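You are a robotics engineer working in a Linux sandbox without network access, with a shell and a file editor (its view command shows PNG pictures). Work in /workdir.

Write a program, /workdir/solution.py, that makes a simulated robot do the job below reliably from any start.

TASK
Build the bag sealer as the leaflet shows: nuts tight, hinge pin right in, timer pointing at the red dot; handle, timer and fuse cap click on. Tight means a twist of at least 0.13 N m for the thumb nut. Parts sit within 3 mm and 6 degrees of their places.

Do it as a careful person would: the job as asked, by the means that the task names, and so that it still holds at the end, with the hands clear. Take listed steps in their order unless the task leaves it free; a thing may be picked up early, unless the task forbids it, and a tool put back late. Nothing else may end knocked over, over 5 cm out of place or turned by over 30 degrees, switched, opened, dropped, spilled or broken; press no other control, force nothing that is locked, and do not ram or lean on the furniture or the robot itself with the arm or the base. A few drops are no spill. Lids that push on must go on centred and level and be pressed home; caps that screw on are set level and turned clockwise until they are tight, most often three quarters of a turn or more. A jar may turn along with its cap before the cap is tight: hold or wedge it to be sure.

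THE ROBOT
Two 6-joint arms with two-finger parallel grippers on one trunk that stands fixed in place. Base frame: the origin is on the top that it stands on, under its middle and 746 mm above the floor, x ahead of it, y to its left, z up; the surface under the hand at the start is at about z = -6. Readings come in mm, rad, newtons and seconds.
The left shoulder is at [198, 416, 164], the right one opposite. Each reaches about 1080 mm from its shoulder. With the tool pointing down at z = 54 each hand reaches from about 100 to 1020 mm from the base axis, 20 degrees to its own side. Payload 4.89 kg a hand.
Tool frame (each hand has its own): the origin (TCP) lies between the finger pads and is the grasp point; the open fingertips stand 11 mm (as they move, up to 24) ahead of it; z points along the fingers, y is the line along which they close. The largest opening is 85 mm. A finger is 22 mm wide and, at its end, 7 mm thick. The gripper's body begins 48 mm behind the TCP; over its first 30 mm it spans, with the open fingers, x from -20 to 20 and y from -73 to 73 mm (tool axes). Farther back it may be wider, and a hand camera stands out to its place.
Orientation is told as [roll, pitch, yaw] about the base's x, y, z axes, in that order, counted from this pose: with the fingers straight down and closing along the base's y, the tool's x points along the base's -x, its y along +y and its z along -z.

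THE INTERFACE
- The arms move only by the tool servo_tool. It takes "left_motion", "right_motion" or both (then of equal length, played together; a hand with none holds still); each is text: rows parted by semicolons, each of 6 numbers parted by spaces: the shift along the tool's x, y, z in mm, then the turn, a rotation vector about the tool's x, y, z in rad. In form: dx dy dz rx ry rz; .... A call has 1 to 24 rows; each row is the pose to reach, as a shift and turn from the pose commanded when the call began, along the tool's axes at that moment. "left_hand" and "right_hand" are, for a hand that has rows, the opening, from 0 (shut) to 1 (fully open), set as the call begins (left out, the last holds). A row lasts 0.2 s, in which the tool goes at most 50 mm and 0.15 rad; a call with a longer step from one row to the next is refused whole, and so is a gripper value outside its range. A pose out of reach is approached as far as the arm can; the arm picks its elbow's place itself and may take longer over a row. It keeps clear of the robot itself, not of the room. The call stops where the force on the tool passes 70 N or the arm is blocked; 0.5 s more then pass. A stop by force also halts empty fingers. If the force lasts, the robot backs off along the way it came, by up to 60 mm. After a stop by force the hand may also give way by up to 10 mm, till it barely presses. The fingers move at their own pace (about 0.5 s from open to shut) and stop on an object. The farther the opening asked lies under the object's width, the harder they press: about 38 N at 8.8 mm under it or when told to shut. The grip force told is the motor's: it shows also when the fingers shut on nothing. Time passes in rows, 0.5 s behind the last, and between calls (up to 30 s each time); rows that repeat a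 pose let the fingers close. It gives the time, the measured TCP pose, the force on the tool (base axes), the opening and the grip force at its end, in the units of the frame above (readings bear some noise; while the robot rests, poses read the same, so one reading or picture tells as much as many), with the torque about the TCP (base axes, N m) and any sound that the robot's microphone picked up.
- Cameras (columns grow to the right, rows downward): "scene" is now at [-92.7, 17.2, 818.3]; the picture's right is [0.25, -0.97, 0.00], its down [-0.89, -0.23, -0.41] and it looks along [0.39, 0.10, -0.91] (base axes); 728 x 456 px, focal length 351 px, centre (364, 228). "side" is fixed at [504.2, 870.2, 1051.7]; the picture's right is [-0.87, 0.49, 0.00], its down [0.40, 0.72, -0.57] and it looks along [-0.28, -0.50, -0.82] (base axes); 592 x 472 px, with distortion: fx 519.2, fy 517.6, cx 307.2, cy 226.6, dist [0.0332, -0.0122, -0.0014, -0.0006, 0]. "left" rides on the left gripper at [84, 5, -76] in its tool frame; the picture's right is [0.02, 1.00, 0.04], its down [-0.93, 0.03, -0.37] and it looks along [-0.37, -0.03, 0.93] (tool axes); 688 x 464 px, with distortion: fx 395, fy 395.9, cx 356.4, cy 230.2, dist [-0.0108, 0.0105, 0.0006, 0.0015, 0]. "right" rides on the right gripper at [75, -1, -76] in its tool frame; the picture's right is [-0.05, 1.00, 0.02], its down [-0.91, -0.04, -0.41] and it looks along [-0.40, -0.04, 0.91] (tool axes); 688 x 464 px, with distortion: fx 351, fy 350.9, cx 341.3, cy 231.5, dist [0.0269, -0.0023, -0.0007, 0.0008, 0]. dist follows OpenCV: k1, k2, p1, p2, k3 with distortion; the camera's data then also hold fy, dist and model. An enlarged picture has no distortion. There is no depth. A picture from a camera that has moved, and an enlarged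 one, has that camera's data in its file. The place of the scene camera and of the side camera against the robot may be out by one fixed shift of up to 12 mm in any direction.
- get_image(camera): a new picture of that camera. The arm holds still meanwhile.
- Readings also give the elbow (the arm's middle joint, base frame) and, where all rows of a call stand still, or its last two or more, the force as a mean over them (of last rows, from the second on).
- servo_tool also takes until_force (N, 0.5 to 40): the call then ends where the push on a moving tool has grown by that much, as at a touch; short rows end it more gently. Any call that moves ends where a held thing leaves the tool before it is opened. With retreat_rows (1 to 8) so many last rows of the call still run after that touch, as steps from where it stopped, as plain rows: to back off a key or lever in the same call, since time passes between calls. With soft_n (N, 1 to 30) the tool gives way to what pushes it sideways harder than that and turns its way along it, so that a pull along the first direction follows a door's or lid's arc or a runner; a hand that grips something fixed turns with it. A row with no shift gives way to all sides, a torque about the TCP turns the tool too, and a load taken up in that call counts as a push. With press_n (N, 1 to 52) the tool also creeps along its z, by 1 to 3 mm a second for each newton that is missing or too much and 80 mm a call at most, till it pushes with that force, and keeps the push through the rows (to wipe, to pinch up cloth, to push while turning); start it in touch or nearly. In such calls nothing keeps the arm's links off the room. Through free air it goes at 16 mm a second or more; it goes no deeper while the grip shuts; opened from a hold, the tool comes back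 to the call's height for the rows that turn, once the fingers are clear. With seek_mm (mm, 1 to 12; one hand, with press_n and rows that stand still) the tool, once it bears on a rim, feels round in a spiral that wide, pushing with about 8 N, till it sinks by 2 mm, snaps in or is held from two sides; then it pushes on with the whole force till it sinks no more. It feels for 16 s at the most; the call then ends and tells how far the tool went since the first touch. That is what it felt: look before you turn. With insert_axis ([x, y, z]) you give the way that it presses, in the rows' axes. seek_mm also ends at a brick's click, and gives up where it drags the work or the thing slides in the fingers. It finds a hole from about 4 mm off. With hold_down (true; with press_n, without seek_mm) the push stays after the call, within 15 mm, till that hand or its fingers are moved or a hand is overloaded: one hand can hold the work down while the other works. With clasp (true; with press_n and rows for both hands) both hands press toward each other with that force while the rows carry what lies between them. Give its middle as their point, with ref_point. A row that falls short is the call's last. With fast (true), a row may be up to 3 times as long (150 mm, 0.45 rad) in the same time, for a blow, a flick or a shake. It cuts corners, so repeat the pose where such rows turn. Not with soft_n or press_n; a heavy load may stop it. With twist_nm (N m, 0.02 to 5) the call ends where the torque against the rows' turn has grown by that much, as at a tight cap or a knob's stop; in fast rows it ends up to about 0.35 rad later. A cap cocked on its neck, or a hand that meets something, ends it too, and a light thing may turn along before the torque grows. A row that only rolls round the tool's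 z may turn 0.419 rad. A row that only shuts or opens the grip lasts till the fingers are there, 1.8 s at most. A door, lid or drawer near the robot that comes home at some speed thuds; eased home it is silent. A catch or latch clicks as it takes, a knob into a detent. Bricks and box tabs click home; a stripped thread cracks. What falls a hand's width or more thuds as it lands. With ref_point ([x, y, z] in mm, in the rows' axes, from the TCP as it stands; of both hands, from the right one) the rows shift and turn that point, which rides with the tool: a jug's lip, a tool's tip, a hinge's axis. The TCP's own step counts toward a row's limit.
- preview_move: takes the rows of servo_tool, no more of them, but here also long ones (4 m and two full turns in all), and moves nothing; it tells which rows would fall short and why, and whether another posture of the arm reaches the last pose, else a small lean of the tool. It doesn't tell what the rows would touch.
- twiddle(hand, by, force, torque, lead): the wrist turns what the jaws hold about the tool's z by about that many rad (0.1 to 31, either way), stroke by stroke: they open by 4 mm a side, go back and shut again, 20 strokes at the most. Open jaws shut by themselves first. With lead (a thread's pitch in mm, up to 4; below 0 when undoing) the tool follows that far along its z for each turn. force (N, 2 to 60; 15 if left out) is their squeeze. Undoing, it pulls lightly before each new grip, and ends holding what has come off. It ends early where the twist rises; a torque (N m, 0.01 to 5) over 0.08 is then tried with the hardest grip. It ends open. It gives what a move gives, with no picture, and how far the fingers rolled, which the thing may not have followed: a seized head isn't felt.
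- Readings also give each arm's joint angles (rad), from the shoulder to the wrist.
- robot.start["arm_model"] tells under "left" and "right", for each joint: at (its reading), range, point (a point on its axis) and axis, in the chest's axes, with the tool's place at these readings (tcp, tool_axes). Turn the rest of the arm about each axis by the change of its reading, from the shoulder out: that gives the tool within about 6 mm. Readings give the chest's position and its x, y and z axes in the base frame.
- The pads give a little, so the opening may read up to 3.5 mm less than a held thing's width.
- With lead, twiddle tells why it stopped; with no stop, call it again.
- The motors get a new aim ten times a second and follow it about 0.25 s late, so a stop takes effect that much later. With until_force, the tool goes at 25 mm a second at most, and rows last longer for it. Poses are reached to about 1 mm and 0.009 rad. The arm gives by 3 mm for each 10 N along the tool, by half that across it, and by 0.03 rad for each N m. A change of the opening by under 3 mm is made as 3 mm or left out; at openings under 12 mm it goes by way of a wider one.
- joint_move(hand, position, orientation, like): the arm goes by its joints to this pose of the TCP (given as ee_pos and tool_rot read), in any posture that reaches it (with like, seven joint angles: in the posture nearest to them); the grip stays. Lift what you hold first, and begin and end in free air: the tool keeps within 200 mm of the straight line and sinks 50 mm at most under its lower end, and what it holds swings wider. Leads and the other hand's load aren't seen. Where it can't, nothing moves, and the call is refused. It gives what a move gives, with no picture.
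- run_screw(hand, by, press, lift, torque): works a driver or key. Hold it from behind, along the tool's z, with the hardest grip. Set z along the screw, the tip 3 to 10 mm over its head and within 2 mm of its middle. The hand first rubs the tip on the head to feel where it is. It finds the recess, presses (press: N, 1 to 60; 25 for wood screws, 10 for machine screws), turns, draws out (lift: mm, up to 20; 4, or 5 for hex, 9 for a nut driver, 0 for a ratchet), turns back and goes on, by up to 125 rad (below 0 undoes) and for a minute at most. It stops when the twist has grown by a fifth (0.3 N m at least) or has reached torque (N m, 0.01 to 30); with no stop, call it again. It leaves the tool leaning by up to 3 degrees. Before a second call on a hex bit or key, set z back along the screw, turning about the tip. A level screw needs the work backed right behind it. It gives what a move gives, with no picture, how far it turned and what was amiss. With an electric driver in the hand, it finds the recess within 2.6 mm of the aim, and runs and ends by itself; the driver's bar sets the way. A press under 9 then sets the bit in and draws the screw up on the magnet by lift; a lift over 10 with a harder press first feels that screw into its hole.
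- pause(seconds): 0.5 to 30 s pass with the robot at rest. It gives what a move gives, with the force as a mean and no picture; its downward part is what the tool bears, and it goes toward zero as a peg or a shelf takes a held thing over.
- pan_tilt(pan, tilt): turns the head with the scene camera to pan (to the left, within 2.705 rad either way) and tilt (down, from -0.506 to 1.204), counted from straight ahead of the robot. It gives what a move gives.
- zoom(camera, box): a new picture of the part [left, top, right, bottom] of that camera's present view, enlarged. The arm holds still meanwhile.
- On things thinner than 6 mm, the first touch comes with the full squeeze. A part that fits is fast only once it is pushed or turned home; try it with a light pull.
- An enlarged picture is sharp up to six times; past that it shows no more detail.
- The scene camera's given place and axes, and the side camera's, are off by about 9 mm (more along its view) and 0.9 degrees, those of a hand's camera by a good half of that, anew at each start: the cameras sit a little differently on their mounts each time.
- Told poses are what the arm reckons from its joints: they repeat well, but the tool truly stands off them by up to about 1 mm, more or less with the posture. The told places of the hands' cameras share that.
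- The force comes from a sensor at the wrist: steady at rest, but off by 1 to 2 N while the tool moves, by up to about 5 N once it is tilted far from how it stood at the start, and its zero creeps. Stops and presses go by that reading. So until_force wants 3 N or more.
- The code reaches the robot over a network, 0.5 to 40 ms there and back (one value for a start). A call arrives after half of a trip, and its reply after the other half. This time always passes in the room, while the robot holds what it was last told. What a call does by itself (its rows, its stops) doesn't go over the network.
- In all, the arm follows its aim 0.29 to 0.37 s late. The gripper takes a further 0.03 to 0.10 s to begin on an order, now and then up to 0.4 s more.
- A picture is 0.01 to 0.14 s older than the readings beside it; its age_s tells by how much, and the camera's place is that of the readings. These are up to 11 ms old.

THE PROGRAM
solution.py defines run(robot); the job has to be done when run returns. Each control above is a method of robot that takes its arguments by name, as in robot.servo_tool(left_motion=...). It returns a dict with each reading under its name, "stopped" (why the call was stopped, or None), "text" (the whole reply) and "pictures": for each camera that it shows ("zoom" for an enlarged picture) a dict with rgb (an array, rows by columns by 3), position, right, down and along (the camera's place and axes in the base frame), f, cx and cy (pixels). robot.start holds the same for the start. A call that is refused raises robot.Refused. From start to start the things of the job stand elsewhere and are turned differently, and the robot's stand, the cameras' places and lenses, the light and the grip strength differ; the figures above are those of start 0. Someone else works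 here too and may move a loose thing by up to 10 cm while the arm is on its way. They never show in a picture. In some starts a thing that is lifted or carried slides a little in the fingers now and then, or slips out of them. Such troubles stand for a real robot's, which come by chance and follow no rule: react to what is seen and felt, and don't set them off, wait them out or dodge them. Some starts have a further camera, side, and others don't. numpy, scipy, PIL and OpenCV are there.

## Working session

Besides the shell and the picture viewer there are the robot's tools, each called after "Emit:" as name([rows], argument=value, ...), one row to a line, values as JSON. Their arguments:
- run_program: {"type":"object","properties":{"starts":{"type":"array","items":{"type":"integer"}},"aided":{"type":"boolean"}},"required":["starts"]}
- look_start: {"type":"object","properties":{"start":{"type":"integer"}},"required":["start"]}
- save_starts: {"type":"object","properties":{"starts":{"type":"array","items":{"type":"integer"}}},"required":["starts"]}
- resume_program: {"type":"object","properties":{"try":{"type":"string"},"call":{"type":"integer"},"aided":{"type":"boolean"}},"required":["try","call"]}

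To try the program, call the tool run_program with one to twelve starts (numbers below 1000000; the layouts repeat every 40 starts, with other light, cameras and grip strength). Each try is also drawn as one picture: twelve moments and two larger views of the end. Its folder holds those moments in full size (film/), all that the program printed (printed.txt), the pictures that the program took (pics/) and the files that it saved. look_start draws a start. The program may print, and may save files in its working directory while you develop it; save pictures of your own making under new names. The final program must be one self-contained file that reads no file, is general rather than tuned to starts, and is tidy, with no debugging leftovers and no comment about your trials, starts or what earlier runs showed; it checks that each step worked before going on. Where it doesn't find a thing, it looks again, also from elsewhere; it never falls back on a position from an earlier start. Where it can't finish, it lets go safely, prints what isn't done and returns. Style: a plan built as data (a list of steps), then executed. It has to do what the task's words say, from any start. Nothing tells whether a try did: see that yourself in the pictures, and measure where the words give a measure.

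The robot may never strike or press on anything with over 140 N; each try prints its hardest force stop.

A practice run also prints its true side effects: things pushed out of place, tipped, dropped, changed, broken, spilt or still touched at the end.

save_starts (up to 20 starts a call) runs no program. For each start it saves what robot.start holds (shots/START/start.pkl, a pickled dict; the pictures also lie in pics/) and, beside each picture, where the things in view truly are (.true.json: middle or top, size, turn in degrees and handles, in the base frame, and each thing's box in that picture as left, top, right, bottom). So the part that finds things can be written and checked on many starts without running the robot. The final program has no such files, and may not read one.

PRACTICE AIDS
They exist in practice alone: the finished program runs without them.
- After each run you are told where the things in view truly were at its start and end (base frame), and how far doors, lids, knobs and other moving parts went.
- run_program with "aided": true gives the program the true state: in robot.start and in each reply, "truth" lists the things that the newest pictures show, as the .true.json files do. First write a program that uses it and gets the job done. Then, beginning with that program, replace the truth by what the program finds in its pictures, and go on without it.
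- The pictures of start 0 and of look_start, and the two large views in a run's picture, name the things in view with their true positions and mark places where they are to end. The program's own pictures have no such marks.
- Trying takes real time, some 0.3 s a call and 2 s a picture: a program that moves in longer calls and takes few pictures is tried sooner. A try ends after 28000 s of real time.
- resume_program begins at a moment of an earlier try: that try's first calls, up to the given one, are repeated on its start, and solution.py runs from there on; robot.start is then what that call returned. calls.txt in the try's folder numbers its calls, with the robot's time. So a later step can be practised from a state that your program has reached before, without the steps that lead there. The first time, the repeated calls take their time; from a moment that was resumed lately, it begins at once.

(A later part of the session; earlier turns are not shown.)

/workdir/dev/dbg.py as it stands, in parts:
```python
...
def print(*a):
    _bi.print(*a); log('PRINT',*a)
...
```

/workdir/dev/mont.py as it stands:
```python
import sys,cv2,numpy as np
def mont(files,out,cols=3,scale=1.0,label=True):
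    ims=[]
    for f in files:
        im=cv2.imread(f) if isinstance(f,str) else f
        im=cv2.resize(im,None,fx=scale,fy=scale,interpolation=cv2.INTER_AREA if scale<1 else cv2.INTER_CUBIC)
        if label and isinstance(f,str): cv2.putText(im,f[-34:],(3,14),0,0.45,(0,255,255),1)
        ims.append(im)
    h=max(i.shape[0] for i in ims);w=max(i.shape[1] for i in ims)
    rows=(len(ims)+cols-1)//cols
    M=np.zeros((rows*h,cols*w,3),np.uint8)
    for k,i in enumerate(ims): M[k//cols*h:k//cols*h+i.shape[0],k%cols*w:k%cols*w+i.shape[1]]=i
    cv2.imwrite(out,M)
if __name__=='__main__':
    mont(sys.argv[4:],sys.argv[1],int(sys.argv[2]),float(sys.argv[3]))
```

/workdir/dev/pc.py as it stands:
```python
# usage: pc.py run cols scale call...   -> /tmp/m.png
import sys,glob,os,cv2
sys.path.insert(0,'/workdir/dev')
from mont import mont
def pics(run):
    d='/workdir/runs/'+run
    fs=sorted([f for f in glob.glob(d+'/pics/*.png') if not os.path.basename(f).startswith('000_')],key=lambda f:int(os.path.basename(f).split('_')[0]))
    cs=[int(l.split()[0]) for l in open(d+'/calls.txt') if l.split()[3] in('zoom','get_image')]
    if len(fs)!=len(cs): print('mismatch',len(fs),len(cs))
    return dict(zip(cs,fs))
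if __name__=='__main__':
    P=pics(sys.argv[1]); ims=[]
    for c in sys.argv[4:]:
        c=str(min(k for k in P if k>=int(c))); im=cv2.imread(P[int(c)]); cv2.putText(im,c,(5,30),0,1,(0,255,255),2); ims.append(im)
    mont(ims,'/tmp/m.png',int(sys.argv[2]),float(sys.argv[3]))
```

View /workdir/runs/036_start576/film.png

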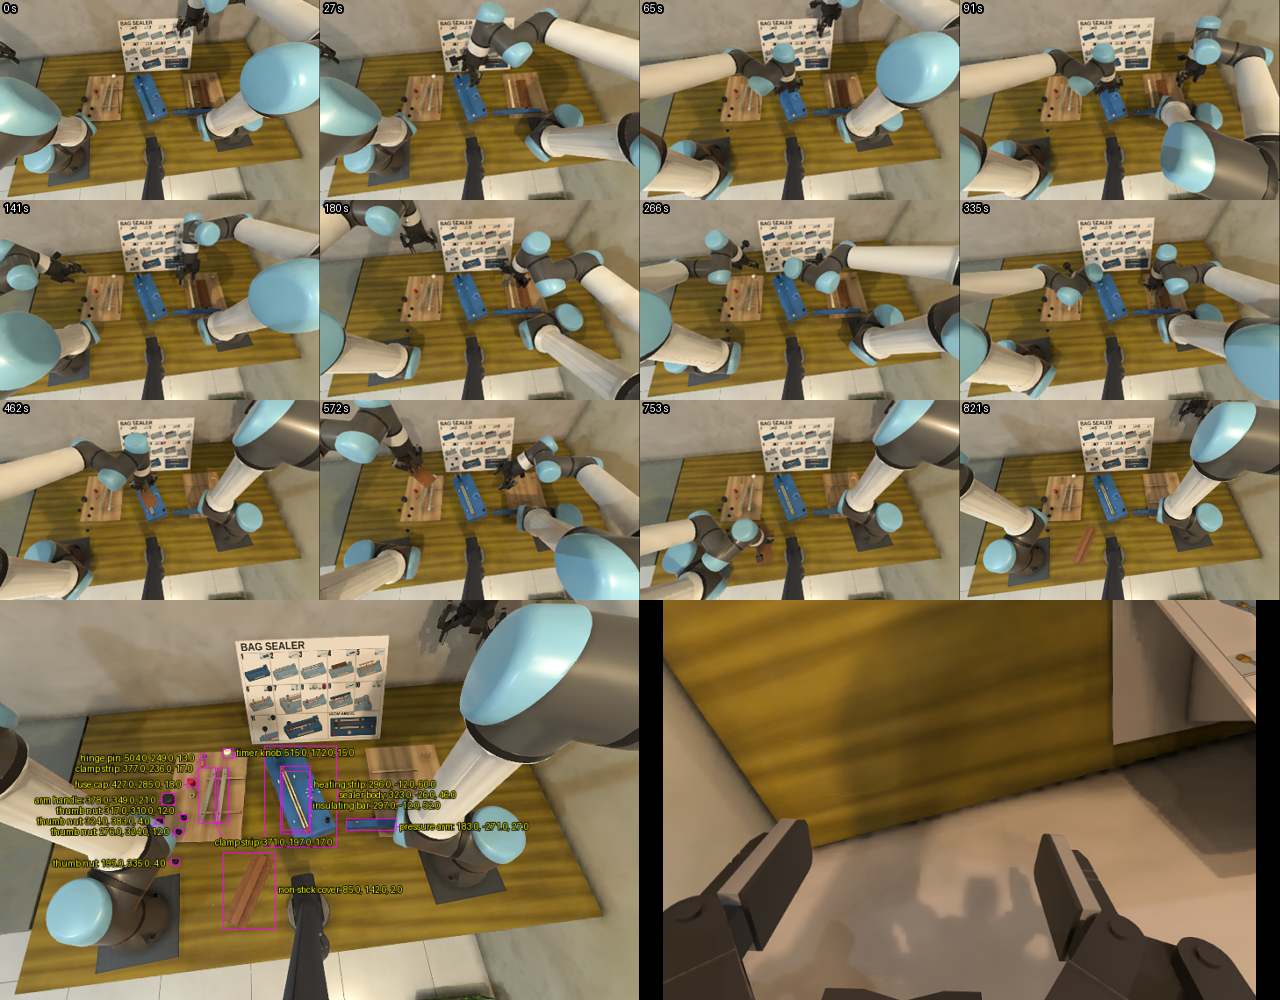

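```bash
cd /workdir; awk '{printf "%s:%s ",$1,substr($4,1,1)}' runs/036_start576/calls.txt | cut -c1200-2300; echo; python3 dev/pc.py 036_start576 4 0.5 227 228 229 230 231 232 233 235 236 237 238 239 240 241 242 243; cat src/h_calibrate.py
```

```text
 219:s 220:s 221:s 222:s 223:s 224:s 225:s 226:s 227:z 228:z 229:z 230:z 231:z 232:z 233:z 234:s 235:z 236:z 237:z 238:z 239:z 240:z 241:z 242:s 243:s 244:s 245:s 246:s 247:z 248:z 249:z 250:z 251:z 252:z 253:z 254:s 255:s 256:z 257:z 258:z 259:s 260:z 261:z 262:z 263:s 264:s 265:s 266:s 267:s 268:s 269:s 270:s 271:z 272:z 273:z 274:z 275:z 276:z 277:z 278:z 279:s 280:s 281:g 282:s 283:s 284:s 285:z 286:z 287:z 288:z 289:z 290:z 291:z 292:z 293:s 294:s 295:g 296:s 297:s 298:s 299:s 300:s 301:s 302:z 303:z 304:z 305:z 306:z 307:z 308:z 309:z 310:s 311:s 312:g 313:s 314:s 315:s 316:s 317:s 318:s 319:s 320:s 321:s 322:s 323:s 324:z 325:z 326:z 327:s 328:z 329:z 330:z 331:s 332:s 333:s 334:s 335:s 336:s 337:s 338:s 339:s 340:s 341:z 342:z 343:z 344:z 345:z 346:z 347:z 348:z 349:s 350:s 351:g 352:s 353:s 354:s 355:s 356:s 357:z 358:z 359:z 360:z 361:z 362:z 363:z 364:z 365:s 366:s 367:g 368:s 369:s 370:s 371:s 372:z 373:z 374:z 375:z 376:z 377:z 378:z 379:z 380:s 381:s 382:g 383:s 384:s 385:s 386:s 387:s 388:s 389:s 390:s 391:s 392:z 393:z 394:z 395:s 396:z 397:z 398:z 399:s 400:s 401:s 40

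# ---------------------------------------------------------------- finding the body; the cameras' true seats

USUAL_SCALE = 0.96


def spot_body(view, table, leaflet):
    """About where the body stands in this view, either way round: the large blue oblong. Also how well it shows."""
    step = 6.0
    grid = apply(table, plan_grid((-TABLE_DEPTH, 0), (-TABLE_WIDTH / 2, TABLE_WIDTH / 2), step, 42))
    seen = view.sees(grid, [(LEAFLET_STAND, leaflet)])
    if not seen.any():
        return Fit(table)
    cold = -warmth(sample(view.tones(2), view.project(grid)))
    blue = (np.clip((cold - 0.4 * np.clip(np.percentile(cold[seen], 99), 0.3, 0.7)) * 6, -1, 1) * seen).astype(np.float32)
    cells = plan_grid((-180, 181), (-180, 181), step, 0)
    best = Fit(table)
    for yaw in np.radians(np.arange(0, 180, 4)):
        x, y = np.abs(cells @ heading(yaw)), np.abs(cells @ heading(yaw + PI / 2))
        inner, outer = (x < 146) & (y < 62), (x < 170) & (y < 86)
        score = cv2.filter2D(blue, -1, (1.4 * inner - 0.4 * outer) / inner.sum(), borderType=cv2.BORDER_CONSTANT)
        cell = np.unravel_index(score.argmax(), score.shape)
        if score[cell] > best.score:
            best = Fit(level((*grid[cell][:2], table[2, 3]), yaw + yaw_of(table)), float(score[cell]))
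    return best


def easy_view(rig, hand, point, distance, yaw, pitch):
    """A tool pose that looks at the point from about this side, or None."""
    for aside in (0, 0.3, -0.3, 0.6, -0.6, 0.9, -0.9):
        pose = rig.aimed(hand, point, distance, yaw + aside, pitch)
        if rig.ease(hand, [pose]) > 15 and rig.route(hand, pose)[0] >= 0:
            return pose
    return None


def fit_body_roughly(bench, view, guesses):
    """The body in this picture, from guesses that may be well off."""
    fits, fitted = [], [(part.kind.shape, part.local) for part in bench.parts if part.carrier == "body"]
    for x, y in itertools.product((0, -16, 16), repeat=2):
        for start in (shift(x, y) @ guess for guess in guesses):
            pose = fit_edges(bench.rough_shape, start, [view], (20, 20, 20, 0.01, 0.01, 0.2), (14, 10, 7, 5, 3, 2), 4,
                             [(shape, start @ local) for shape, local in fitted]).pose
            fits.append(fit_edges(bench.shape, pose, [view], (9, 9, 9, 0.02, 0.02, 0.05), (4, 3, 2, 1, 0.5), 1.5,
                                  [(shape, pose @ local) for shape, local in fitted]))
        if best_fit(fits).score > 0.55:
            break
    return best_fit(fits)


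def find_body(bench, hand):
    """Look for the body with the hand's camera: where it was, else where the head's camera shows it."""
    rig = bench.rig
    for side in (PI / 2, -PI / 2, 0, PI):
        pose = easy_view(rig, hand, bench.on_body((0, 0, DECK)), 330, yaw_of(bench.body) + side, 0.1)
        if pose is None:
            continue
        try:
            rig.travel(hand, pose, FULL_GAP)
        except Trouble:
            continue
        view = rig.look(hand)
        guesses = bench.body, spot_body(view, rig.table, rig.leaflet).pose
        fit = fit_body_roughly(bench, view, [guess @ turn(yaw * EZ) for guess in guesses for yaw in (0, PI)])
        log("find_body", hand, fit.score, fit.count)  # DEV
        if fit.score > 0.35 and fit.count > 150:
            return level(place_of(fit.pose), yaw_of(fit.pose))
        scene = View(rig.call("get_image", camera="scene")["pictures"]["scene"], rig.lenses["scene"], balls=rig.own_balls())
        bench.body = max((spot_body(v, rig.table, rig.leaflet) for v in (view, scene)), key=lambda spot: spot.score).pose
        bench.refresh()
    raise Trouble("the sealer's body was not found")


def align_room(bench):
    """Shift the room as the head's camera saw it, so that the body in that picture stands where it truly does."""
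    rig = bench.rig
    start = raised(bench.body, rig.table[2, 3] - bench.body[2, 3])
    fit = best_fit([fit_edges(bench.rough_shape, shift(x, y) @ start, [rig.scene], (15, 15, 0, 0, 0, 0.02), (10, 6, 4, 4), 4)
                    for x, y in itertools.product((-16, 0, 16), repeat=2)])
    error = place_of(bench.body) - place_of(fit.pose)
    log("align", fit.score, fit.count, error)  # DEV
    if fit.score > 0.25 and norm(error) < 40:
        rig.scene.pose, rig.table, rig.leaflet = (shift(*error) @ pose for pose in (rig.scene.pose, rig.table, rig.leaflet))
        rig.berths = rig.find_berths()


STATIONS = [(0, 330, -PI / 2, 0.35), (40, 230, -PI / 2, -0.5), (40, 220, 0, -0.35), (40, 230, PI / 2, 0), (-40, 200, PI, 0)]
SPARE_STATIONS = [(0, 250, PI / 2, -0.45), (0, 320, PI / 2, 0.3), (0, 230, -PI / 2, 0), (0, 240, PI, -0.4), (0, 300, 0, 0.2)]
LANDMARKS = np.array([(-94, 20, 65), (46, -5, 65), (125, 20, 90), (-24, -39, 60), (86, 20, 65), (-127, -44, 70)], float)


def sight_body(bench, hand):
    """The camera's told pose and the body's landmarks as it sees them from here; None if they show badly."""
    view = bench.rig.look(hand)
    pose = fit_body_roughly(bench, view, [bench.body]).pose
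    views = [bench.rig.look(hand, apply(pose, bench.scale * np.array(point)), 48) for point in ((-80, 0, 65), (90, 10, 75))]
    fit = fit_edges(bench.shape, pose, views, (9, 9, 9, 0.03, 0.03, 0.03), (3, 2, 1, 0.5, 0.4, 0.4))
    log("station", hand, fit.score, fit.count)  # DEV
    return (view.told, apply(inverse(view.pose) @ fit.pose, bench.scale * LANDMARKS)) if fit.score > 0.4 else None


def solve_camera(bench, sightings):
    """The camera's seat, the body's pose and its scale that make all sightings agree, and how far each is off."""
    def unpack(x):
        return shift(*x[:3]) @ turn(x[3:6]), level(place_of(bench.body) + x[6:9], yaw_of(bench.body) + x[9]), 1 + x[10]

    def misses(x):
        error, body, size = unpack(x)
        return np.ravel([apply(told @ error, size * seen) - apply(body, size * bench.scale * LANDMARKS)
                         for told, seen in sightings])

    result = least_squares(misses, np.zeros(11))
    error, body, size = unpack(result.x)
    return error, body, size * bench.scale, np.sqrt((result.fun.reshape(len(sightings), -1) ** 2).mean(1))


def calibrate(bench, hand):
    """Find how the hand's camera truly sits by looking at the body from all sides; gives the body's pose and scale."""
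    rig = bench.rig
    for _ in range(3):
        bench.body = find_body(bench, hand)
        bench.refresh()
        align_room(bench)
        sightings = []
        for stations in (STATIONS, SPARE_STATIONS):
            poses = [easy_view(rig, hand, bench.on_body((x, 0, 60)), distance, yaw_of(bench.body) + yaw, pitch)
                     for x, distance, yaw, pitch in stations]
            for pose in sorted((pose for pose in poses if pose is not None), key=lambda pose: joints_for(hand, pose)[5],
                               reverse=bool(rig.joints(hand)[5] > 0)):
                with suppress(Trouble):
                    rig.travel(hand, pose)
                    sightings += filter(None, [sight_body(bench, hand)])
                if len(sightings) >= len(STATIONS):
                    error, body, scale, misses = solve_camera(bench, sightings)
                    log("cal", hand, place_of(error), scale, place_of(body), yaw_of(body), misses)  # DEV
                    if misses.max() < 0.33:
                        rig.lenses[hand].error = error
                        return body, scale
                    del sightings[misses.argmax()]
    raise Trouble(f"the {hand} camera's views of the body do not agree")


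def set_up(rig):
    """Find the body and its size, and bring both hand cameras and both arms into agreement on it."""
    bench = Bench(rig, spot_body(rig.scene, rig.table, rig.leaflet).pose, USUAL_SCALE)
    (body, scale), (left_body, left_scale) = calibrate(bench, "right"), calibrate(bench, "left")
    bench = Bench(rig, raised(body, DECK * (scale - left_scale) / 2), (scale + left_scale) / 2)
    left_body = raised(left_body, DECK * (left_scale - bench.scale))
    if norm(offset(left_body, bench.body) * (1, 1, 1, 150, 150, 150)) < 3:
        rig.lenses["left"].base = bench.body @ inverse(left_body)
        rig.aims["left"] = rig.lenses["left"].base @ rig.aims["left"]
    else:
        bench.body = left_body
    align_room(bench)
    rig.table[2, 3] = bench.height
    bench.refresh()
    return bench
```

View /tmp/m.png

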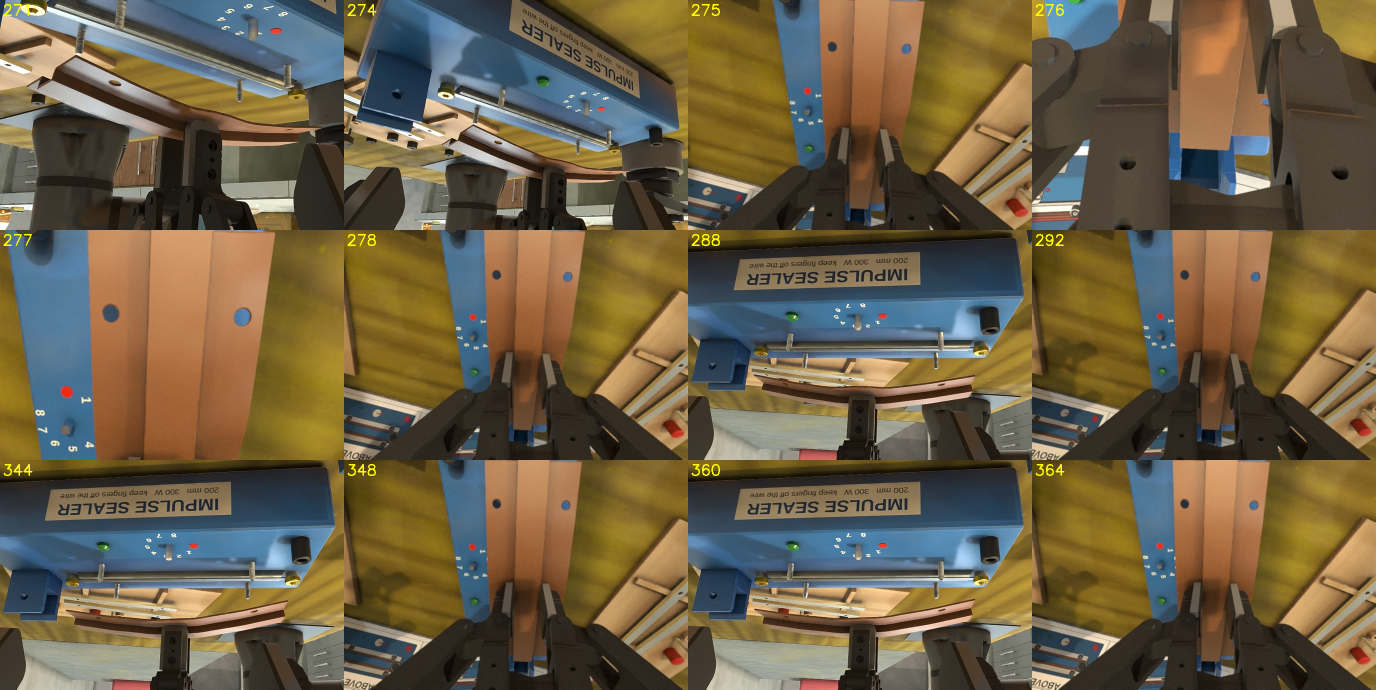

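```bash
cd /workdir; python3 dev/pc.py 036_start576 4 0.5 271 274 275 276 277 278 288 292 344 348 360 364
```

```text
(no output)
```

View /tmp/m.png

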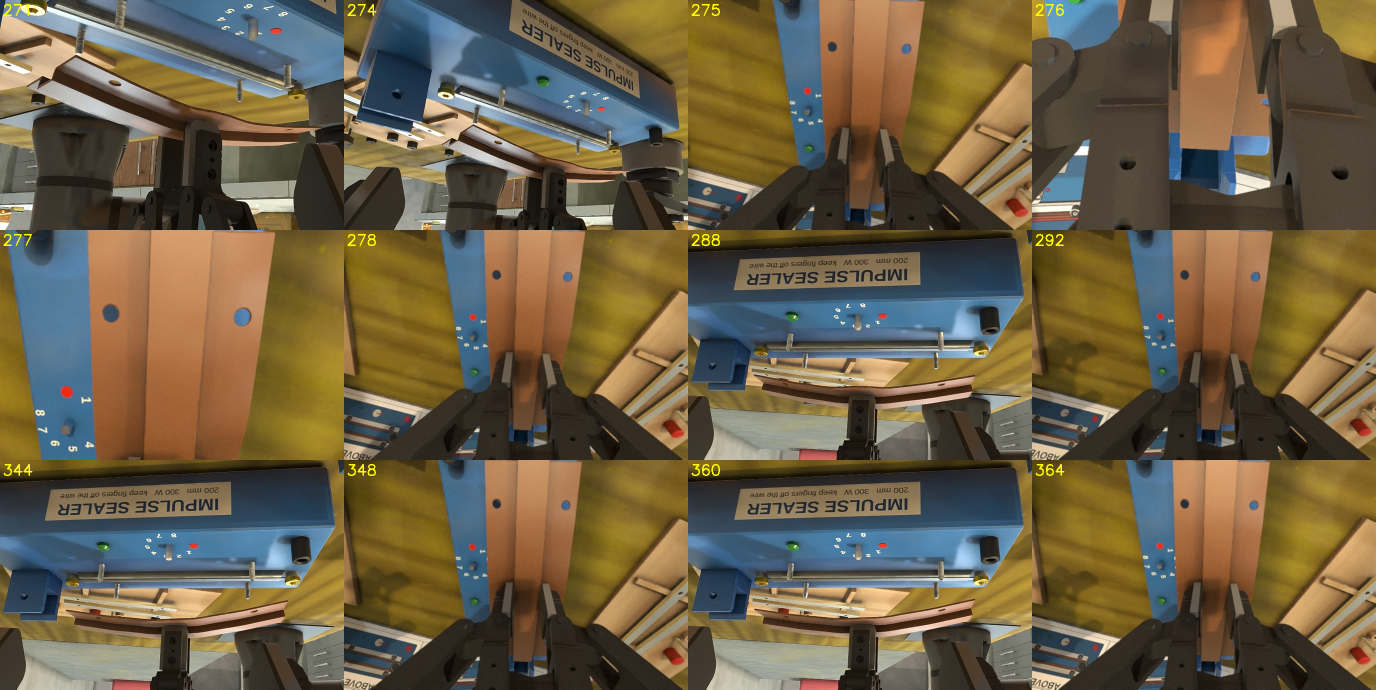

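```bash
cd /workdir; python3 - <<'E'
import glob,re,numpy as np
rows=[]
for f in sorted(glob.glob('runs/0[23]*/log.txt')):
    L=open(f).read().split('\n'); step=''; cur=[]
    for l in L:
        if l.startswith('======='): step=' '.join(l.split()[2:4])
        m=re.match(r'\s+body (left|right) (\S+) (\d+)',l)
        if m: cur.append((float(m[2]),int(m[3])))
        if l.startswith('  part') or l.startswith('PRINT'):
            if cur: rows.append((f.split('/')[1],step,cur,'no longer stands' in l))
            cur=[]
print(len(rows))
for r in rows:
    if r[3]: print('ALARM',r[:3])
two=[r for r in rows if len(r[2])==2 and not r[3]]
for i in (0,1):
    m=sorted(two,key=lambda r:(r[2][i][0]-(0.45 if r[2][i][1]>500 else 0.33)) if r[2][i][1]>100 else 9)[:8]
    print('eye',i); [print('  ',r[:3]) for r in m]
    print(np.percentile([r[2][i] for r in two],[0,1,5,50],axis=0))
E
grep -n -v -E "zoom|servo_tool$" runs/036_start575/calls.txt | tail -50 | awk '{printf "%s %s %s; ",$1,$2,$4}'; awk '$1>540 && $1<760{printf "%s%s ",$1,substr($4,1,1)}' runs/036_start575/calls.txt
```

```text
3233
eye 0
   ('020_start430', 'pressure arm', [(0.52, 1679), (0.756, 182)])
   ('022_start444', 'pressure arm', [(0.526, 1729), (0.768, 152)])
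   ('033_start561', 'non-stick cover', [(0.526, 2486), (0.876, 396)])
   ('020_start430', 'pressure arm', [(0.53, 1458), (0.78, 150)])
   ('022_start444', 'pressure arm', [(0.531, 1679), (0.806, 152)])
   ('033_start561', 'thumb nut', [(0.534, 1062), (0.682, 1098)])
   ('021_start414', 'non-stick cover', [(0.549, 2825), (0.738, 455)])
   ('021_start423', 'non-stick cover', [(0.55, 3654), (0.792, 436)])
[[0.000e+00 0.000e+00]
 [5.671e-01 4.700e+01]
 [6.080e-01 2.680e+02]
 [7.110e-01 1.106e+03]]
eye 1
   ('021_start400', 'thumb nut', [(0.703, 881), (0.479, 644)])
   ('025_start497', 'thumb nut', [(0.629, 1093), (0.488, 1018)])
   ('025_start472', 'thumb nut', [(0.621, 1213), (0.49, 828)])
   ('022_start444', 'thumb nut', [(0.699, 1108), (0.493, 766)])
   ('021_start240', 'thumb nut', [(0.664, 1056), (0.497, 697)])
   ('035_start596', 'insulating bar', [(0.831, 2710), (0.498, 643)])
   ('025_start472', 'thumb nut', [(0.618, 1129), (0.514, 929)])
   ('022_start442', 'thumb nut', [(0.718, 1110), (0.515, 992)])
[[  0.       0.    ]
 [  0.5402  31.1   ]
 [  0.5945  78.    ]
 [  0.752  399.    ]]
2:2 6.8 get_image; 4:4 11.2 get_image; 8:8 15.3 get_image; 12:12 19.4 get_image; 16:16 23.7 get_image; 20:20 28.1 get_image; 25:25 36.3 get_image; 27:27 41.8 get_image; 31:31 45.8 get_image; 35:35 50.7 get_image; 39:39 56.3 get_image; 44:44 62.1 get_image; 49:49 69.6 get_image; 51:51 71.8 get_image; 53:53 74.0 get_image; 55:55 76.6 get_image; 57:57 78.8 get_image; 59:59 80.5 get_image; 61:61 83.3 get_image; 63:63 85.1 get_image; 65:65 86.8 get_image; 67:67 89.4 get_image; 69:69 91.6 get_image; 71:71 94.2 get_image; 447:447 597.8 twiddle; 449:449 638.9 twiddle; 454:454 685.1 twiddle; 457:457 724.6 twiddle; 509:509 821.4 twiddle; 513:513 865.0 twiddle; 515:515 906.1 twiddle; 517:517 945.0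 twiddle; 560:560 1031.3 twiddle; 566:566 1077.1 twiddle; 570:570 1119.8 twiddle; 573:573 1159.4 twiddle; 613:613 1246.6 twiddle; 618:618 1290.7 twiddle; 622:622 1335.0 twiddle; 625:625 1374.2 twiddle; 645:645 1405.1 get_image; 647:647 1416.0 get_image; 649:649 1417.8 get_image; 651:651 1419.5 get_image; 902:902 1988.6 get_image; 904:904 1998.9 get_image; 906:906 2001.9 get_image; 908:908 2003.7 get_image; 541z 542z 543z 544z 545s 546s 547s 548s 549s 550s 551s 552z 553z 554z 555z 556s 557s 558s 559s 560t 561s 562s 563s 564s 565s 566t 567s 568s 569s 570t 571s 572s 573t 574s 575s 576z 577z 578z 579z 580s 581z 582s 583z 584s 585s 586s 587s 588s 589s 590s 591s 592z 593z 594z 595z 596s 597z 598z 599z 600z 601s 602s 603s 604s 605s 606s 607z 608z 609z 610z 611s 612s 613t 614s 615s 616s 617s 618t 619s 620s 621s 622t 623s 624s 625t 626s 627s 628z 629z 630z 631z 632s 633z 634s 635z 636s 637s 638s 639s 640s 641s 642s 643s 644s 645g 646s 647g 648s 649g 650s 651g 652s 653z 654s 655s 656z 657s 658z 659s 660z 661s 662s 663s 664s 665s 666s 667s 668s 669s 670s 671s 672s 673s 674s 675s 676s 677s 678s 679s 680s 681s 682s 683s 684s 685z 686s 687z 688s 689s 690s 691s 692s 693s 694s 695s 696s 697s 698s 699s 700s 701s 702s 703s 704s 705z 706s 707z 708s 709s 710s 711s 712s 713s 714s 715s 716s 717s 718s 719s 720s 721s 722s 723s 724s 725z 726s 727z 728s 729s 730s 731s 732s 733s 734s 735s 736s 737s 738s 739s 740s 741s 742s 743s 744z 745s 746z 747s 748s 749s 750s 751s 752s 753s 754s 755s 756s 757s 758s 759s 
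```

View /workdir/runs/036_start575/film.png

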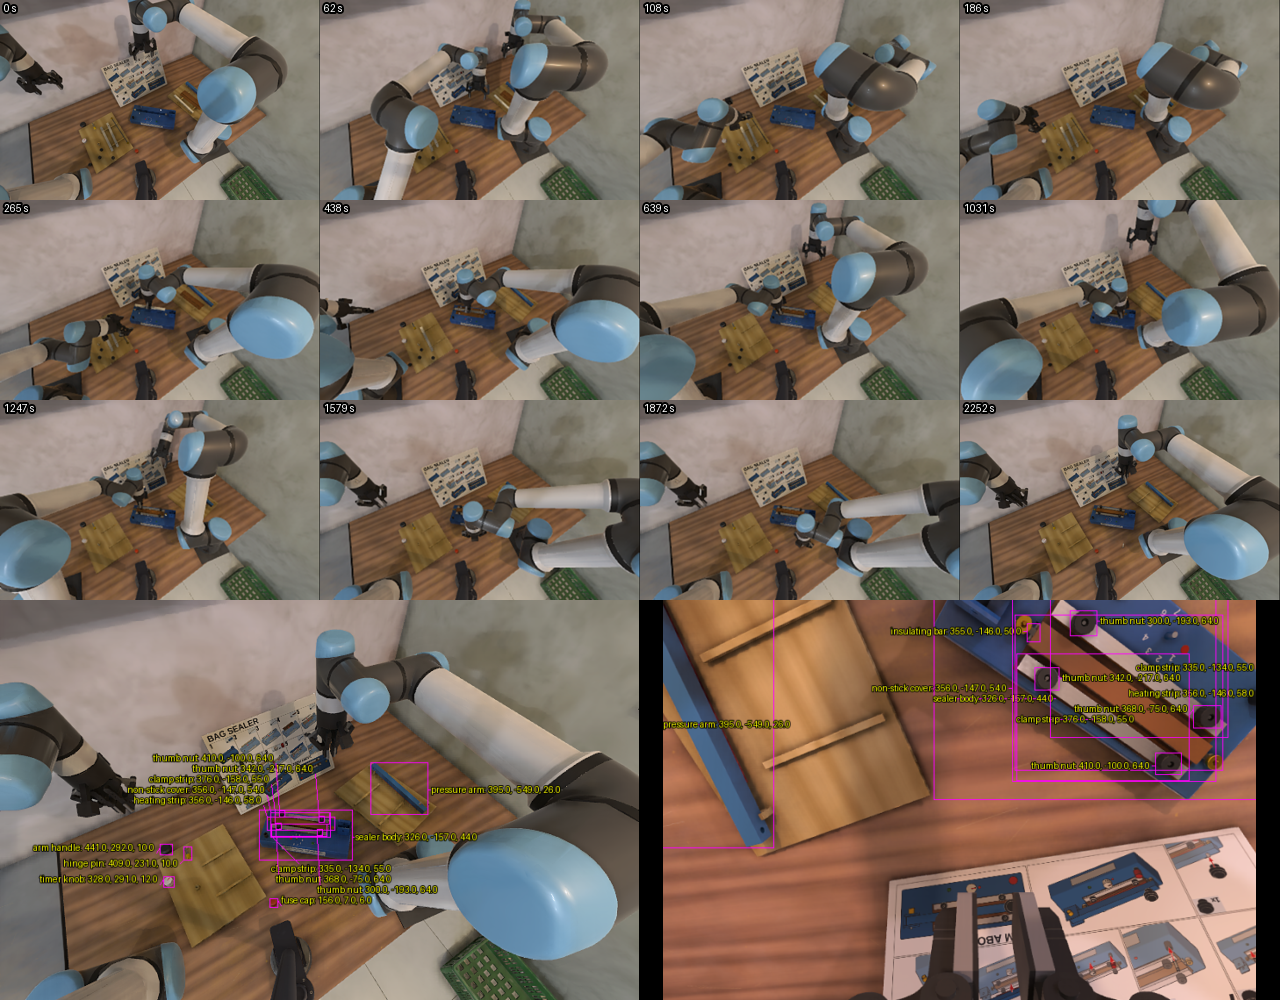

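```bash
cd /workdir; cat dev/sv.py dev/fake.py dev/env.py; cat dev/x_res555.py; cat dev/t74.py | head -40; python3 dev/pc.py 036_start575 4 0.5 653 656 658 660 685 687 705 707 725 727 744 746
```

```text
exec(open('/workdir/dev/env.py').read()); exec(open('/workdir/dev/fake.py').read())
log=lambda *a:None
RUNS=['010_start24','010_start7']+[f'011_start{s}' for s in (3,5,6,7,11,14,17,28)]+sorted(os.path.basename(d) for d in glob.glob('/workdir/runs/012_*'))
def survey(run,tag='survey'):
    m=loadrun(run); s=int(run.split('start')[1]); r=Fake(s%40); rig=Rig.__new__(Rig); rig.robot=r; rig.now=r.now; rig.lenses=m['lenses']; rig.table=m['table']; rig.leaflet=m['leaflet']; rig.mounts={}; rig.dice=np.random.default_rng(0)
    for x in m['meta']:
        if x['cam'] in HANDS and x['cam'] not in rig.mounts: rig.mounts[x['cam']]=inverse(inverse(x['base'])@x['tool'])@told_pose(loadpic(x['file']))
    bench=Bench(rig,m['body'],m['scale']); V=[]
    for x in m['meta']:
        if x['tag']==tag and x['cam'] in HANDS:
            rig.now=x['now']; h=x['cam']
            V.append(View(loadpic(x['file']),rig.lenses[h],[(finger_shape(rig.gap(k),0.8),rig.pose(k)) for k in HANDS],np.vstack([rig.bulk(OTHER[h]),rig.balls(h)[:TRUNK_BALLS]]))); V[-1].meta=x
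    for v in V:
        if v.focal[0]<600: v.lens.greys.append(np.median(warmth(sample(v.rgb,v.project(apply(v.meta['tool'],[(11,s*45.5,z) for s in (-1,1) for z in range(-16,6,3)])))+0.0)))
    return m,bench,V
def true_pose(bench,t):
    n=t['name']; k=bench.kinds[n]; H={'timer knob':18,'fuse cap':24}.get(n)
    return level(t['centre'],np.radians(t['yaw']))@shift(z=-(H*bench.scale/2 if H else k.shape.middle[2]))
# kinematic stand-in for the robot (no pictures, no contacts)
class Fake:
    class Refused(Exception): pass
    def __init__(s,n): s.start=loadstart(n); s.now=dict(s.start); s.t=0
    def P(s,h): r=s.now[h+'_tool_rot']; return tool_pose(s.now[h+'_ee_pos'],r[2],r[1],r[0])
    def servo_tool(s,**a):
        s.now=dict(s.now,stopped=None,text='')
        for h in HANDS:
            if h+'_motion' in a:
                rows=np.array([r.split() for r in a[h+'_motion'].split(';')],float); s.t+=0.2*len(rows)+0.5
                assert len(rows)<=24
                last=np.eye(4)
                for r in rows:
                    Q=shift(*r[:3])@turn(r[3:]); d=inverse(last)@Q; last=Q
                    assert norm(place_of(d))<=50 and norm(turn_of(d))<=0.1501,(r,)
                Q=s.P(h)@last; s.now[h+'_ee_pos']=place_of(Q); s.now[h+'_tool_rot']=Rotation.from_matrix((Q@DOWN)[:3,:3]).as_euler('xyz')
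                q=joints_for(h,Q); assert q is not None; s.now[h+'_joint angles']=np.insert(q,2,0)
                if h+'_hand' in a: s.now[h+'_finger_gap']=max(85*a[h+'_hand'],getattr(s,'width',0)-1.5)
        return s.now
    def zoom(s,camera,box): return dict(s.now,pictures={'zoom':s.start['pictures'][camera]})
    def get_image(s,camera): return dict(s.now,pictures={camera:s.start['pictures'][camera]})
_tr=Rig.travel
def _travel(self,hand,goal,*a,**k):
    c=self.route(hand,goal)
    if c[0]<0: print('\n   ROUTE',hand,round(c[0],1),place_of(self.pose(hand)),self.joints(hand),place_of(goal),joints_for(hand,goal),round(self.ease(hand,[goal])))
    return _tr(self,hand,goal,*a,**k)
Rig.travel=_travel
import glob,json,pickle,os,sys,time
for _f in sorted(glob.glob('/workdir/src/[a-z]_*.py')):
    exec(compile(open(_f).read(),_f,'exec'))
sys.path.insert(0,'/workdir/dev')
from mont import mont
from truth import truth
np.set_printoptions(precision=2,suppress=True,linewidth=170)
def loadpic(f):
    d=json.load(open(f[:-4]+'.json')); d['rgb']=cv2.imread(f)[...,::-1].copy()
    for k in ('position','right','down','along'): d[k]=np.array(d[k])
    return d
def draw(view,items,k=1.0,spacing=1.0,r=10):
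    im=cv2.resize(view.rgb[...,::-1],None,fx=k,fy=k,interpolation=cv2.INTER_CUBIC)
    for n,(shape,pose) in enumerate(items):
        loc,_=shape.edges(apply(inverse(pose),view.eye),spacing)
        P=apply(pose,loc); P=P[view.sees(P,items)]
        for u,v in (view.project(P)+0.5)*k-0.5: cv2.circle(im,(int(u*16),int(v*16)),r,[(0,255,0),(255,0,255),(0,255,255)][n%3],-1,cv2.LINE_AA,4)
    return im
def loadrun(d):
    d=glob.glob('/workdir/runs/'+d)[0]
    m=pickle.load(open(d+'/meta.pkl','rb'))
    fs=sorted([f for f in glob.glob(d+'/pics/*.png') if not os.path.basename(f).startswith('000_')],key=lambda f:int(os.path.basename(f).split('_')[0]))
    if len(fs)!=len(m['meta']): print('MISMATCH',len(fs),len(m['meta']))
    m['lenses']={h:Lens(loadpic(d+f'/pics/000_{h}.png')) for h in ('left','right','scene') if os.path.exists(d+f'/pics/000_{h}.png')}
    for x,f in zip(m['meta'],fs):
        x['file']=f; h=x['cam']
        if h in HANDS:
            r=x['now'][h+'_tool_rot']; x['tool']=x.get('base',np.eye(4))@tool_pose(x['now'][h+'_ee_pos'],r[2],r[1],r[0]); x['gap']=x['now'][h+'_finger_gap']
            if x.get('error') is not None and h in m['lenses']: m['lenses'][h].error=x['error']; m['lenses'][h].base=x.get('base',np.eye(4))
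    m['dir']=d
    return m
def viewof(m,x,blind=True):
    if isinstance(x,int): x=m['meta'][x]
    v=View(loadpic(x['file']),m['lenses'][x['cam']],[(finger_shape(x['gap'],0.8),x['tool'])] if blind and 'tool' in x else [])
    v.meta=x
    return v
def loadcal(s):
    m=loadrun(f'006_start{s}'); cal=pickle.load(open(f'/workdir/dev/cal{s}.pkl','rb'))
    for h in HANDS: m['lenses'][h].error=cal[h][0]
    m['scale']=np.mean([cal[h][2] for h in HANDS]); m['z']=np.mean([cal[h][1][2,3] for h in HANDS]); m['body']=cal['left'][1]
    return m
def loadstart(s): return pickle.load(open(f'/workdir/shots/{s}/start.pkl','rb'))

import base64 as _b64
_S=_pickle.loads(_b64.b64decode('gASVnwkAAAAAAAB9lCiMBGJvZHmUjBZudW1weS5fY29yZS5tdWx0aWFycmF5lIwMX3JlY29uc3RydWN0lJOUjAVudW1weZSMB25kYXJyYXmUk5RLAIWUQwFilIeUUpQoSwFLBEsEhpRoBYwFZHR5cGWUk5SMAmY4lImIh5RSlChLA4wBPJROTk5K/////0r/////SwB0lGKJQ4CkM0OkEPzvvzfxfFgvvJ8/AAAAAAAAAACoP+p5SJ9yQDfxfFgvvJ+/pDNDpBD8778AAAAAAAAAABkZ34LDtVrAAAAAAAAAAAAAAAAAAAAAAAAAAAAAAPA/rKopslnSHsAAAAAAAAAAAAAAAAAAAAAAAAAAAAAAAAAAAAAAAADwP5R0lGKMBXNjYWxllGgCjAZzY2FsYXKUk5RoDowCZjiUiYiHlFKUKEsDaBJOTk5K/////0r/////SwB0lGJDCPia+WESwO4/lIaUUpSMBmxlbnNlc5R9lCiMBXNjZW5llH2UKIwFZm9jYWyUaARoB0sAhZRoCYeUUpQoSwFLAoWUaBGJQxBmZmZmZuZ1QGZmZmZm5nVAlHSUYowGY2VudHJllGgEaAdLAIWUaAmHlFKUKEsBSwKFlGgRiUMQAAAAAADAdkAAAAAAAIBsQJR0lGKMBHNpemWUaARoB0sAhZRoCYeUUpQoSwFLAoWUaA6MAmk4lImIh5RSlChLA2gSTk5OSv////9K/////0sAdJRiiUMQ2AIAAAAAAADIAQAAAAAAAJR0lGKMBGJhc2WUaARoB0sAhZRoCYeUUpQoSwFLBEsEhpRoEYlDgAAAAAAAAPA/AAAAAAAAAAAAAAAAAAAAAAAAAAAAAAAAAAAAAAAAAAAAAAAAAADwPwAAAAAAAAAAAAAAAAAAAAAAAAAAAAAAAAAAAAAAAAAAAAAAAAAA8D8AAAAAAAAAAAAAAAAAAAAAAAAAAAAAAAAAAAAAAAAAAAAAAAAAAPA/lHSUYowFZXJyb3KUaARoB0sAhZRoCYeUUpQoSwFLBEsEhpRoEYlDgAAAAAAAAPA/AAAAAAAAAAAAAAAAAAAAAAAAAAAAAAAAAAAAAAAAAAAAAAAAAADwPwAAAAAAAAAAAAAAAAAAAAAAAAAAAAAAAAAAAAAAAAAAAAAAAAAA8D8AAAAAAAAAAAAAAAAAAAAAAAAAAAAAAAAAAAAAAAAAAAAAAAAAAPA/lHSUYowFZ3JleXOUXZR1jARsZWZ0lH2UKGgkaARoB0sAhZRoCYeUUpQoSwFLAoWUaBGJQxAAAAAAAAB7QM3MzMzMFHtAlHSUYmgraARoB0sAhZRoCYeUUpQoSwFLAoWUaBGJQxAzMzMzM2t2QDMzMzMzA21AlHSUYmgyaARoB0sAhZRoCYeUUpQoSwFLAoWUaDmJQxCwAgAAAAAAANABAAAAAAAAlHSUYmg9aARoB0sAhZRoCYeUUpQoSwFLBEsEhpRoEYlDgFGsB1z//+8/Nb/oEzOcST8AAAAAAAAAAABoXVfsFt8/J7/oEzOcSb9RrAdc///vPwAAAAAAAAAAANAVuvswxT8AAAAAAAAAAAAAAAAAAAAAAAAAAAAA8D+AbzN3qYftPwAAAAAAAAAAAAAAAAAAAAAAAAAAAAAAAAAAAAAAAPA/lHSUYmhEaARoB0sAhZRoCYeUUpQoSwFLBEsEhpRoEYlDgDl7K/pM/+8/wrcExL6LhL9gZt1+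8SSBv4hbsBwS++s/UrE95wpXhD/dq2V0Av/vPzHYpuzNgIi/4stTROIbEUBK+RGxV2OBP0Xv0vKtVIg/7S6+ZyD/7z+CBfOGB/AYQAAAAAAAAAAAAAAAAAAAAAAAAAAAAAAAAAAAAAAAAPA/lHSUYmhLXZQoaBhoG0MIFr9F3dRF0T+UhpRSlGgYaBtDCFpJg1BVIcU/lIaUUpRoGGgbQwiR2zQRYmnSP5SGlFKUaBhoG0MI6ol5oENFwT+UhpRSlGgYaBtDCPcCAn0CxdU/lIaUUpRoGGgbQwjERxXmj2fSP5SGlFKUZXWMBXJpZ2h0lH2UKGgkaARoB0sAhZRoCYeUUpQoSwFLAoWUaBGJQxDNzMzMzLx8QGZmZmZmrnxAlHSUYmgraARoB0sAhZRoCYeUUpQoSwFLAoWUaBGJQxBmZmZmZv50QGZmZmZmJm5AlHSUYmgyaARoB0sAhZRoCYeUUpQoSwFLAoWUaDmJQxCwAgAAAAAAANABAAAAAAAAlHSUYmg9aARoB0sAhZRoCYeUUpQoSwFLBEsEhpRoEYlDgAAAAAAAAPA/AAAAAAAAAAAAAAAAAAAAAAAAAAAAAAAAAAAAAAAAAAAAAAAAAADwPwAAAAAAAAAAAAAAAAAAAAAAAAAAAAAAAAAAAAAAAAAAAAAAAAAA8D8AAAAAAAAAAAAAAAAAAAAAAAAAAAAAAAAAAAAAAAAAAAAAAAAAAPA/lHSUYmhEaARoB0sAhZRoCYeUUpQoSwFLBEsEhpRoEYlDgLJwtPTE/+8/O5Ifq7xeUL9O5avwUHZ+v5EzwtaARAxAORktMj5dTz++7dqY3f/vPyJZwlixIXe/dB4WdE7J4D82RMnaGnx+P1bRGtIPGnc/LBY+j6T/7z+55PYY9cLWPwAAAAAAAAAAAAAAAAAAAAAAAAAAAAAAAAAAAAAAAPA/lHSUYmhLXZQoaBhoG0MIooU2q3EQ0T+UhpRSlGgYaBtDCBAEkb+uIMc/lIaUUpRoGGgbQwhYq16eih/SP5SGlFKUaBhoG0MIUp2ZK6qu1D+UhpRSlGgYaBtDCG4oXMqTmtk/lIaUUpRoGGgbQwgRRNODahHXP5SGlFKUZXV1jAV0YWJsZZRoBGgHSwCFlGgJh5RSlChLAUsESwSGlGgRiUOAHeYS7cX07z8Oye9Ix8uqvwAAAAAAAAAABOMlR0Xgh0AOye9Ix8uqPx3mEu3F9O8/AAAAAAAAAAAIE1VVqo1PwAAAAAAAAAAAAAAAAAAAAAAAAAAAAADwP6yqKbJZ0h7AAAAAAAAAAAAAAAAAAAAAAAAAAAAAAAAAAAAAAAAA8D+UdJRijAdsZWFmbGV0lGgEaAdLAIWUaAmHlFKUKEsBSwRLBIaUaBGJQ4D////////vP4ClFrKyt/O7AAAAAAAAAADW/AwOpS6CQIClFrKyt/O7////////7z8AAAAAAAAAAKYFMslNG2vAAAAAAAAAAAAAAAAAAAAAAAAAAAAAAPA/rKopslnSHsAAAAAAAAAAAAAAAAAAAAAAAAAAAAAAAAAAAAAAAADwP5R0lGKMBXBhcnRzlF2UdS4='))
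def set_up(rig):
    for h in HANDS: vars(rig.lenses[h]).update(_S['lenses'][h])
    rig.aims={h:rig.pose(h) for h in HANDS}
    rig.table,rig.leaflet=_S['table'],_S['leaflet']; rig.berths=rig.find_berths(); bench=Bench(rig,_S['body'],_S['scale'])
    for st in PLAN[:-3]: bench.put(Part(bench.kinds[st.name],None),bench.seat(st),'body')
    for n,l,c,sag in _S['parts']:
        if n in('hinge pin','arm handle'): bench.put(Part(bench.kinds[n],None),l,'table')
    bench.boards.append(np.array([(*place_of(l),60) for n,l,c,sag in _S['parts']]))
    bench.lost['pressure arm']=np.array([305,-530,0.])
    return bench
def _run(robot):
    pics={c:robot.get_image(camera=c) for c in('scene','left','right')}
    class R:
        start=dict(robot.pause(seconds=0.5),pictures={c:pics[c]['pictures'][c] for c in pics})
        def __getattr__(s,k): return getattr(robot,k)
    rig=Rig(R()); bench=set_up(rig)
    for st in PLAN[-3:]:
        ok=carry_out(bench,st); print(st.name,ok)
        if not ok: break
    clear_hands(rig,bench)
exec(open('/workdir/dev/t71.py').read())
r,rig,bench=load('030_start556')
g=plan_grid((100,600),(-480,520),1.0,bench.height+8); tot=np.zeros((*g.shape[:2],3)); n=np.zeros(g.shape[:2])
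for c in range(54,77,2):
    p=loadpic(r.pics[c]); h='left' if r.pics[c].endswith('left.png') else 'right'
    v=vw(c,h); s=v.sees(g); tot+=sample(np.float32(v.rgb),v.project(g))*s[...,None]; n+=s
im=np.uint8(tot/np.maximum(n,1)[...,None])[...,::-1].copy()
for x in range(100,600,50): cv2.putText(im,str(x),(0,x-100+4),0,0.4,(0,255,255)); im[x-100,30::10]=(255,255,255)
for y in range(-450,520,50): cv2.putText(im,str(y),(y+480-12,10),0,0.4,(0,255,255)); im[::10,y+480]=(255,255,255)
cv2.imwrite('/tmp/m.png',im)
# edges: strongest straight line near a guess
G=np.log(tot/np.maximum(n,1)[...,None]+8); gy=norm(np.gradient(cv2.GaussianBlur(G,(0,0),1),axis=1))
for name,xs,ys in (('parts board right edge',(260,500),(130,190)),('arm board left edge',(170,400),(-190,-130))):
    X=np.arange(*xs); best=max((np.median(gy[X-100,np.rint(y+480+s*(X-X.mean())).astype(int)]),y,s) for y in np.arange(*ys,0.5) for s in np.arange(-0.3,0.3,0.004))
    print(name,X.mean(),best)
print(bench.height)
```

View /tmp/m.png

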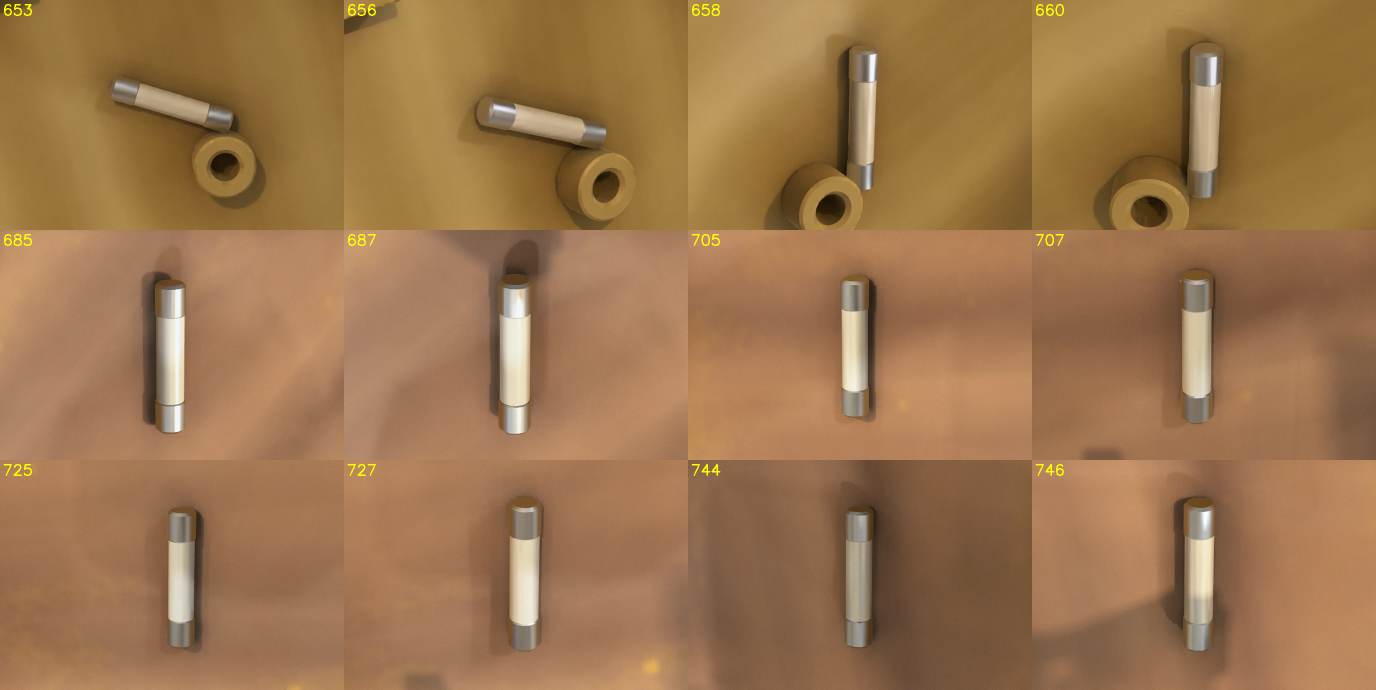

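Emit:
save_starts(starts=[575,576])

```text
shots/575: start.pkl, pics/000_scene.true.json, pics/000_right.true.json, pics/000_left.true.json, pics/000_side.true.json
shots/576: start.pkl, pics/000_scene.true.json, pics/000_right.true.json, pics/000_left.true.json, pics/000_side.true.json
```

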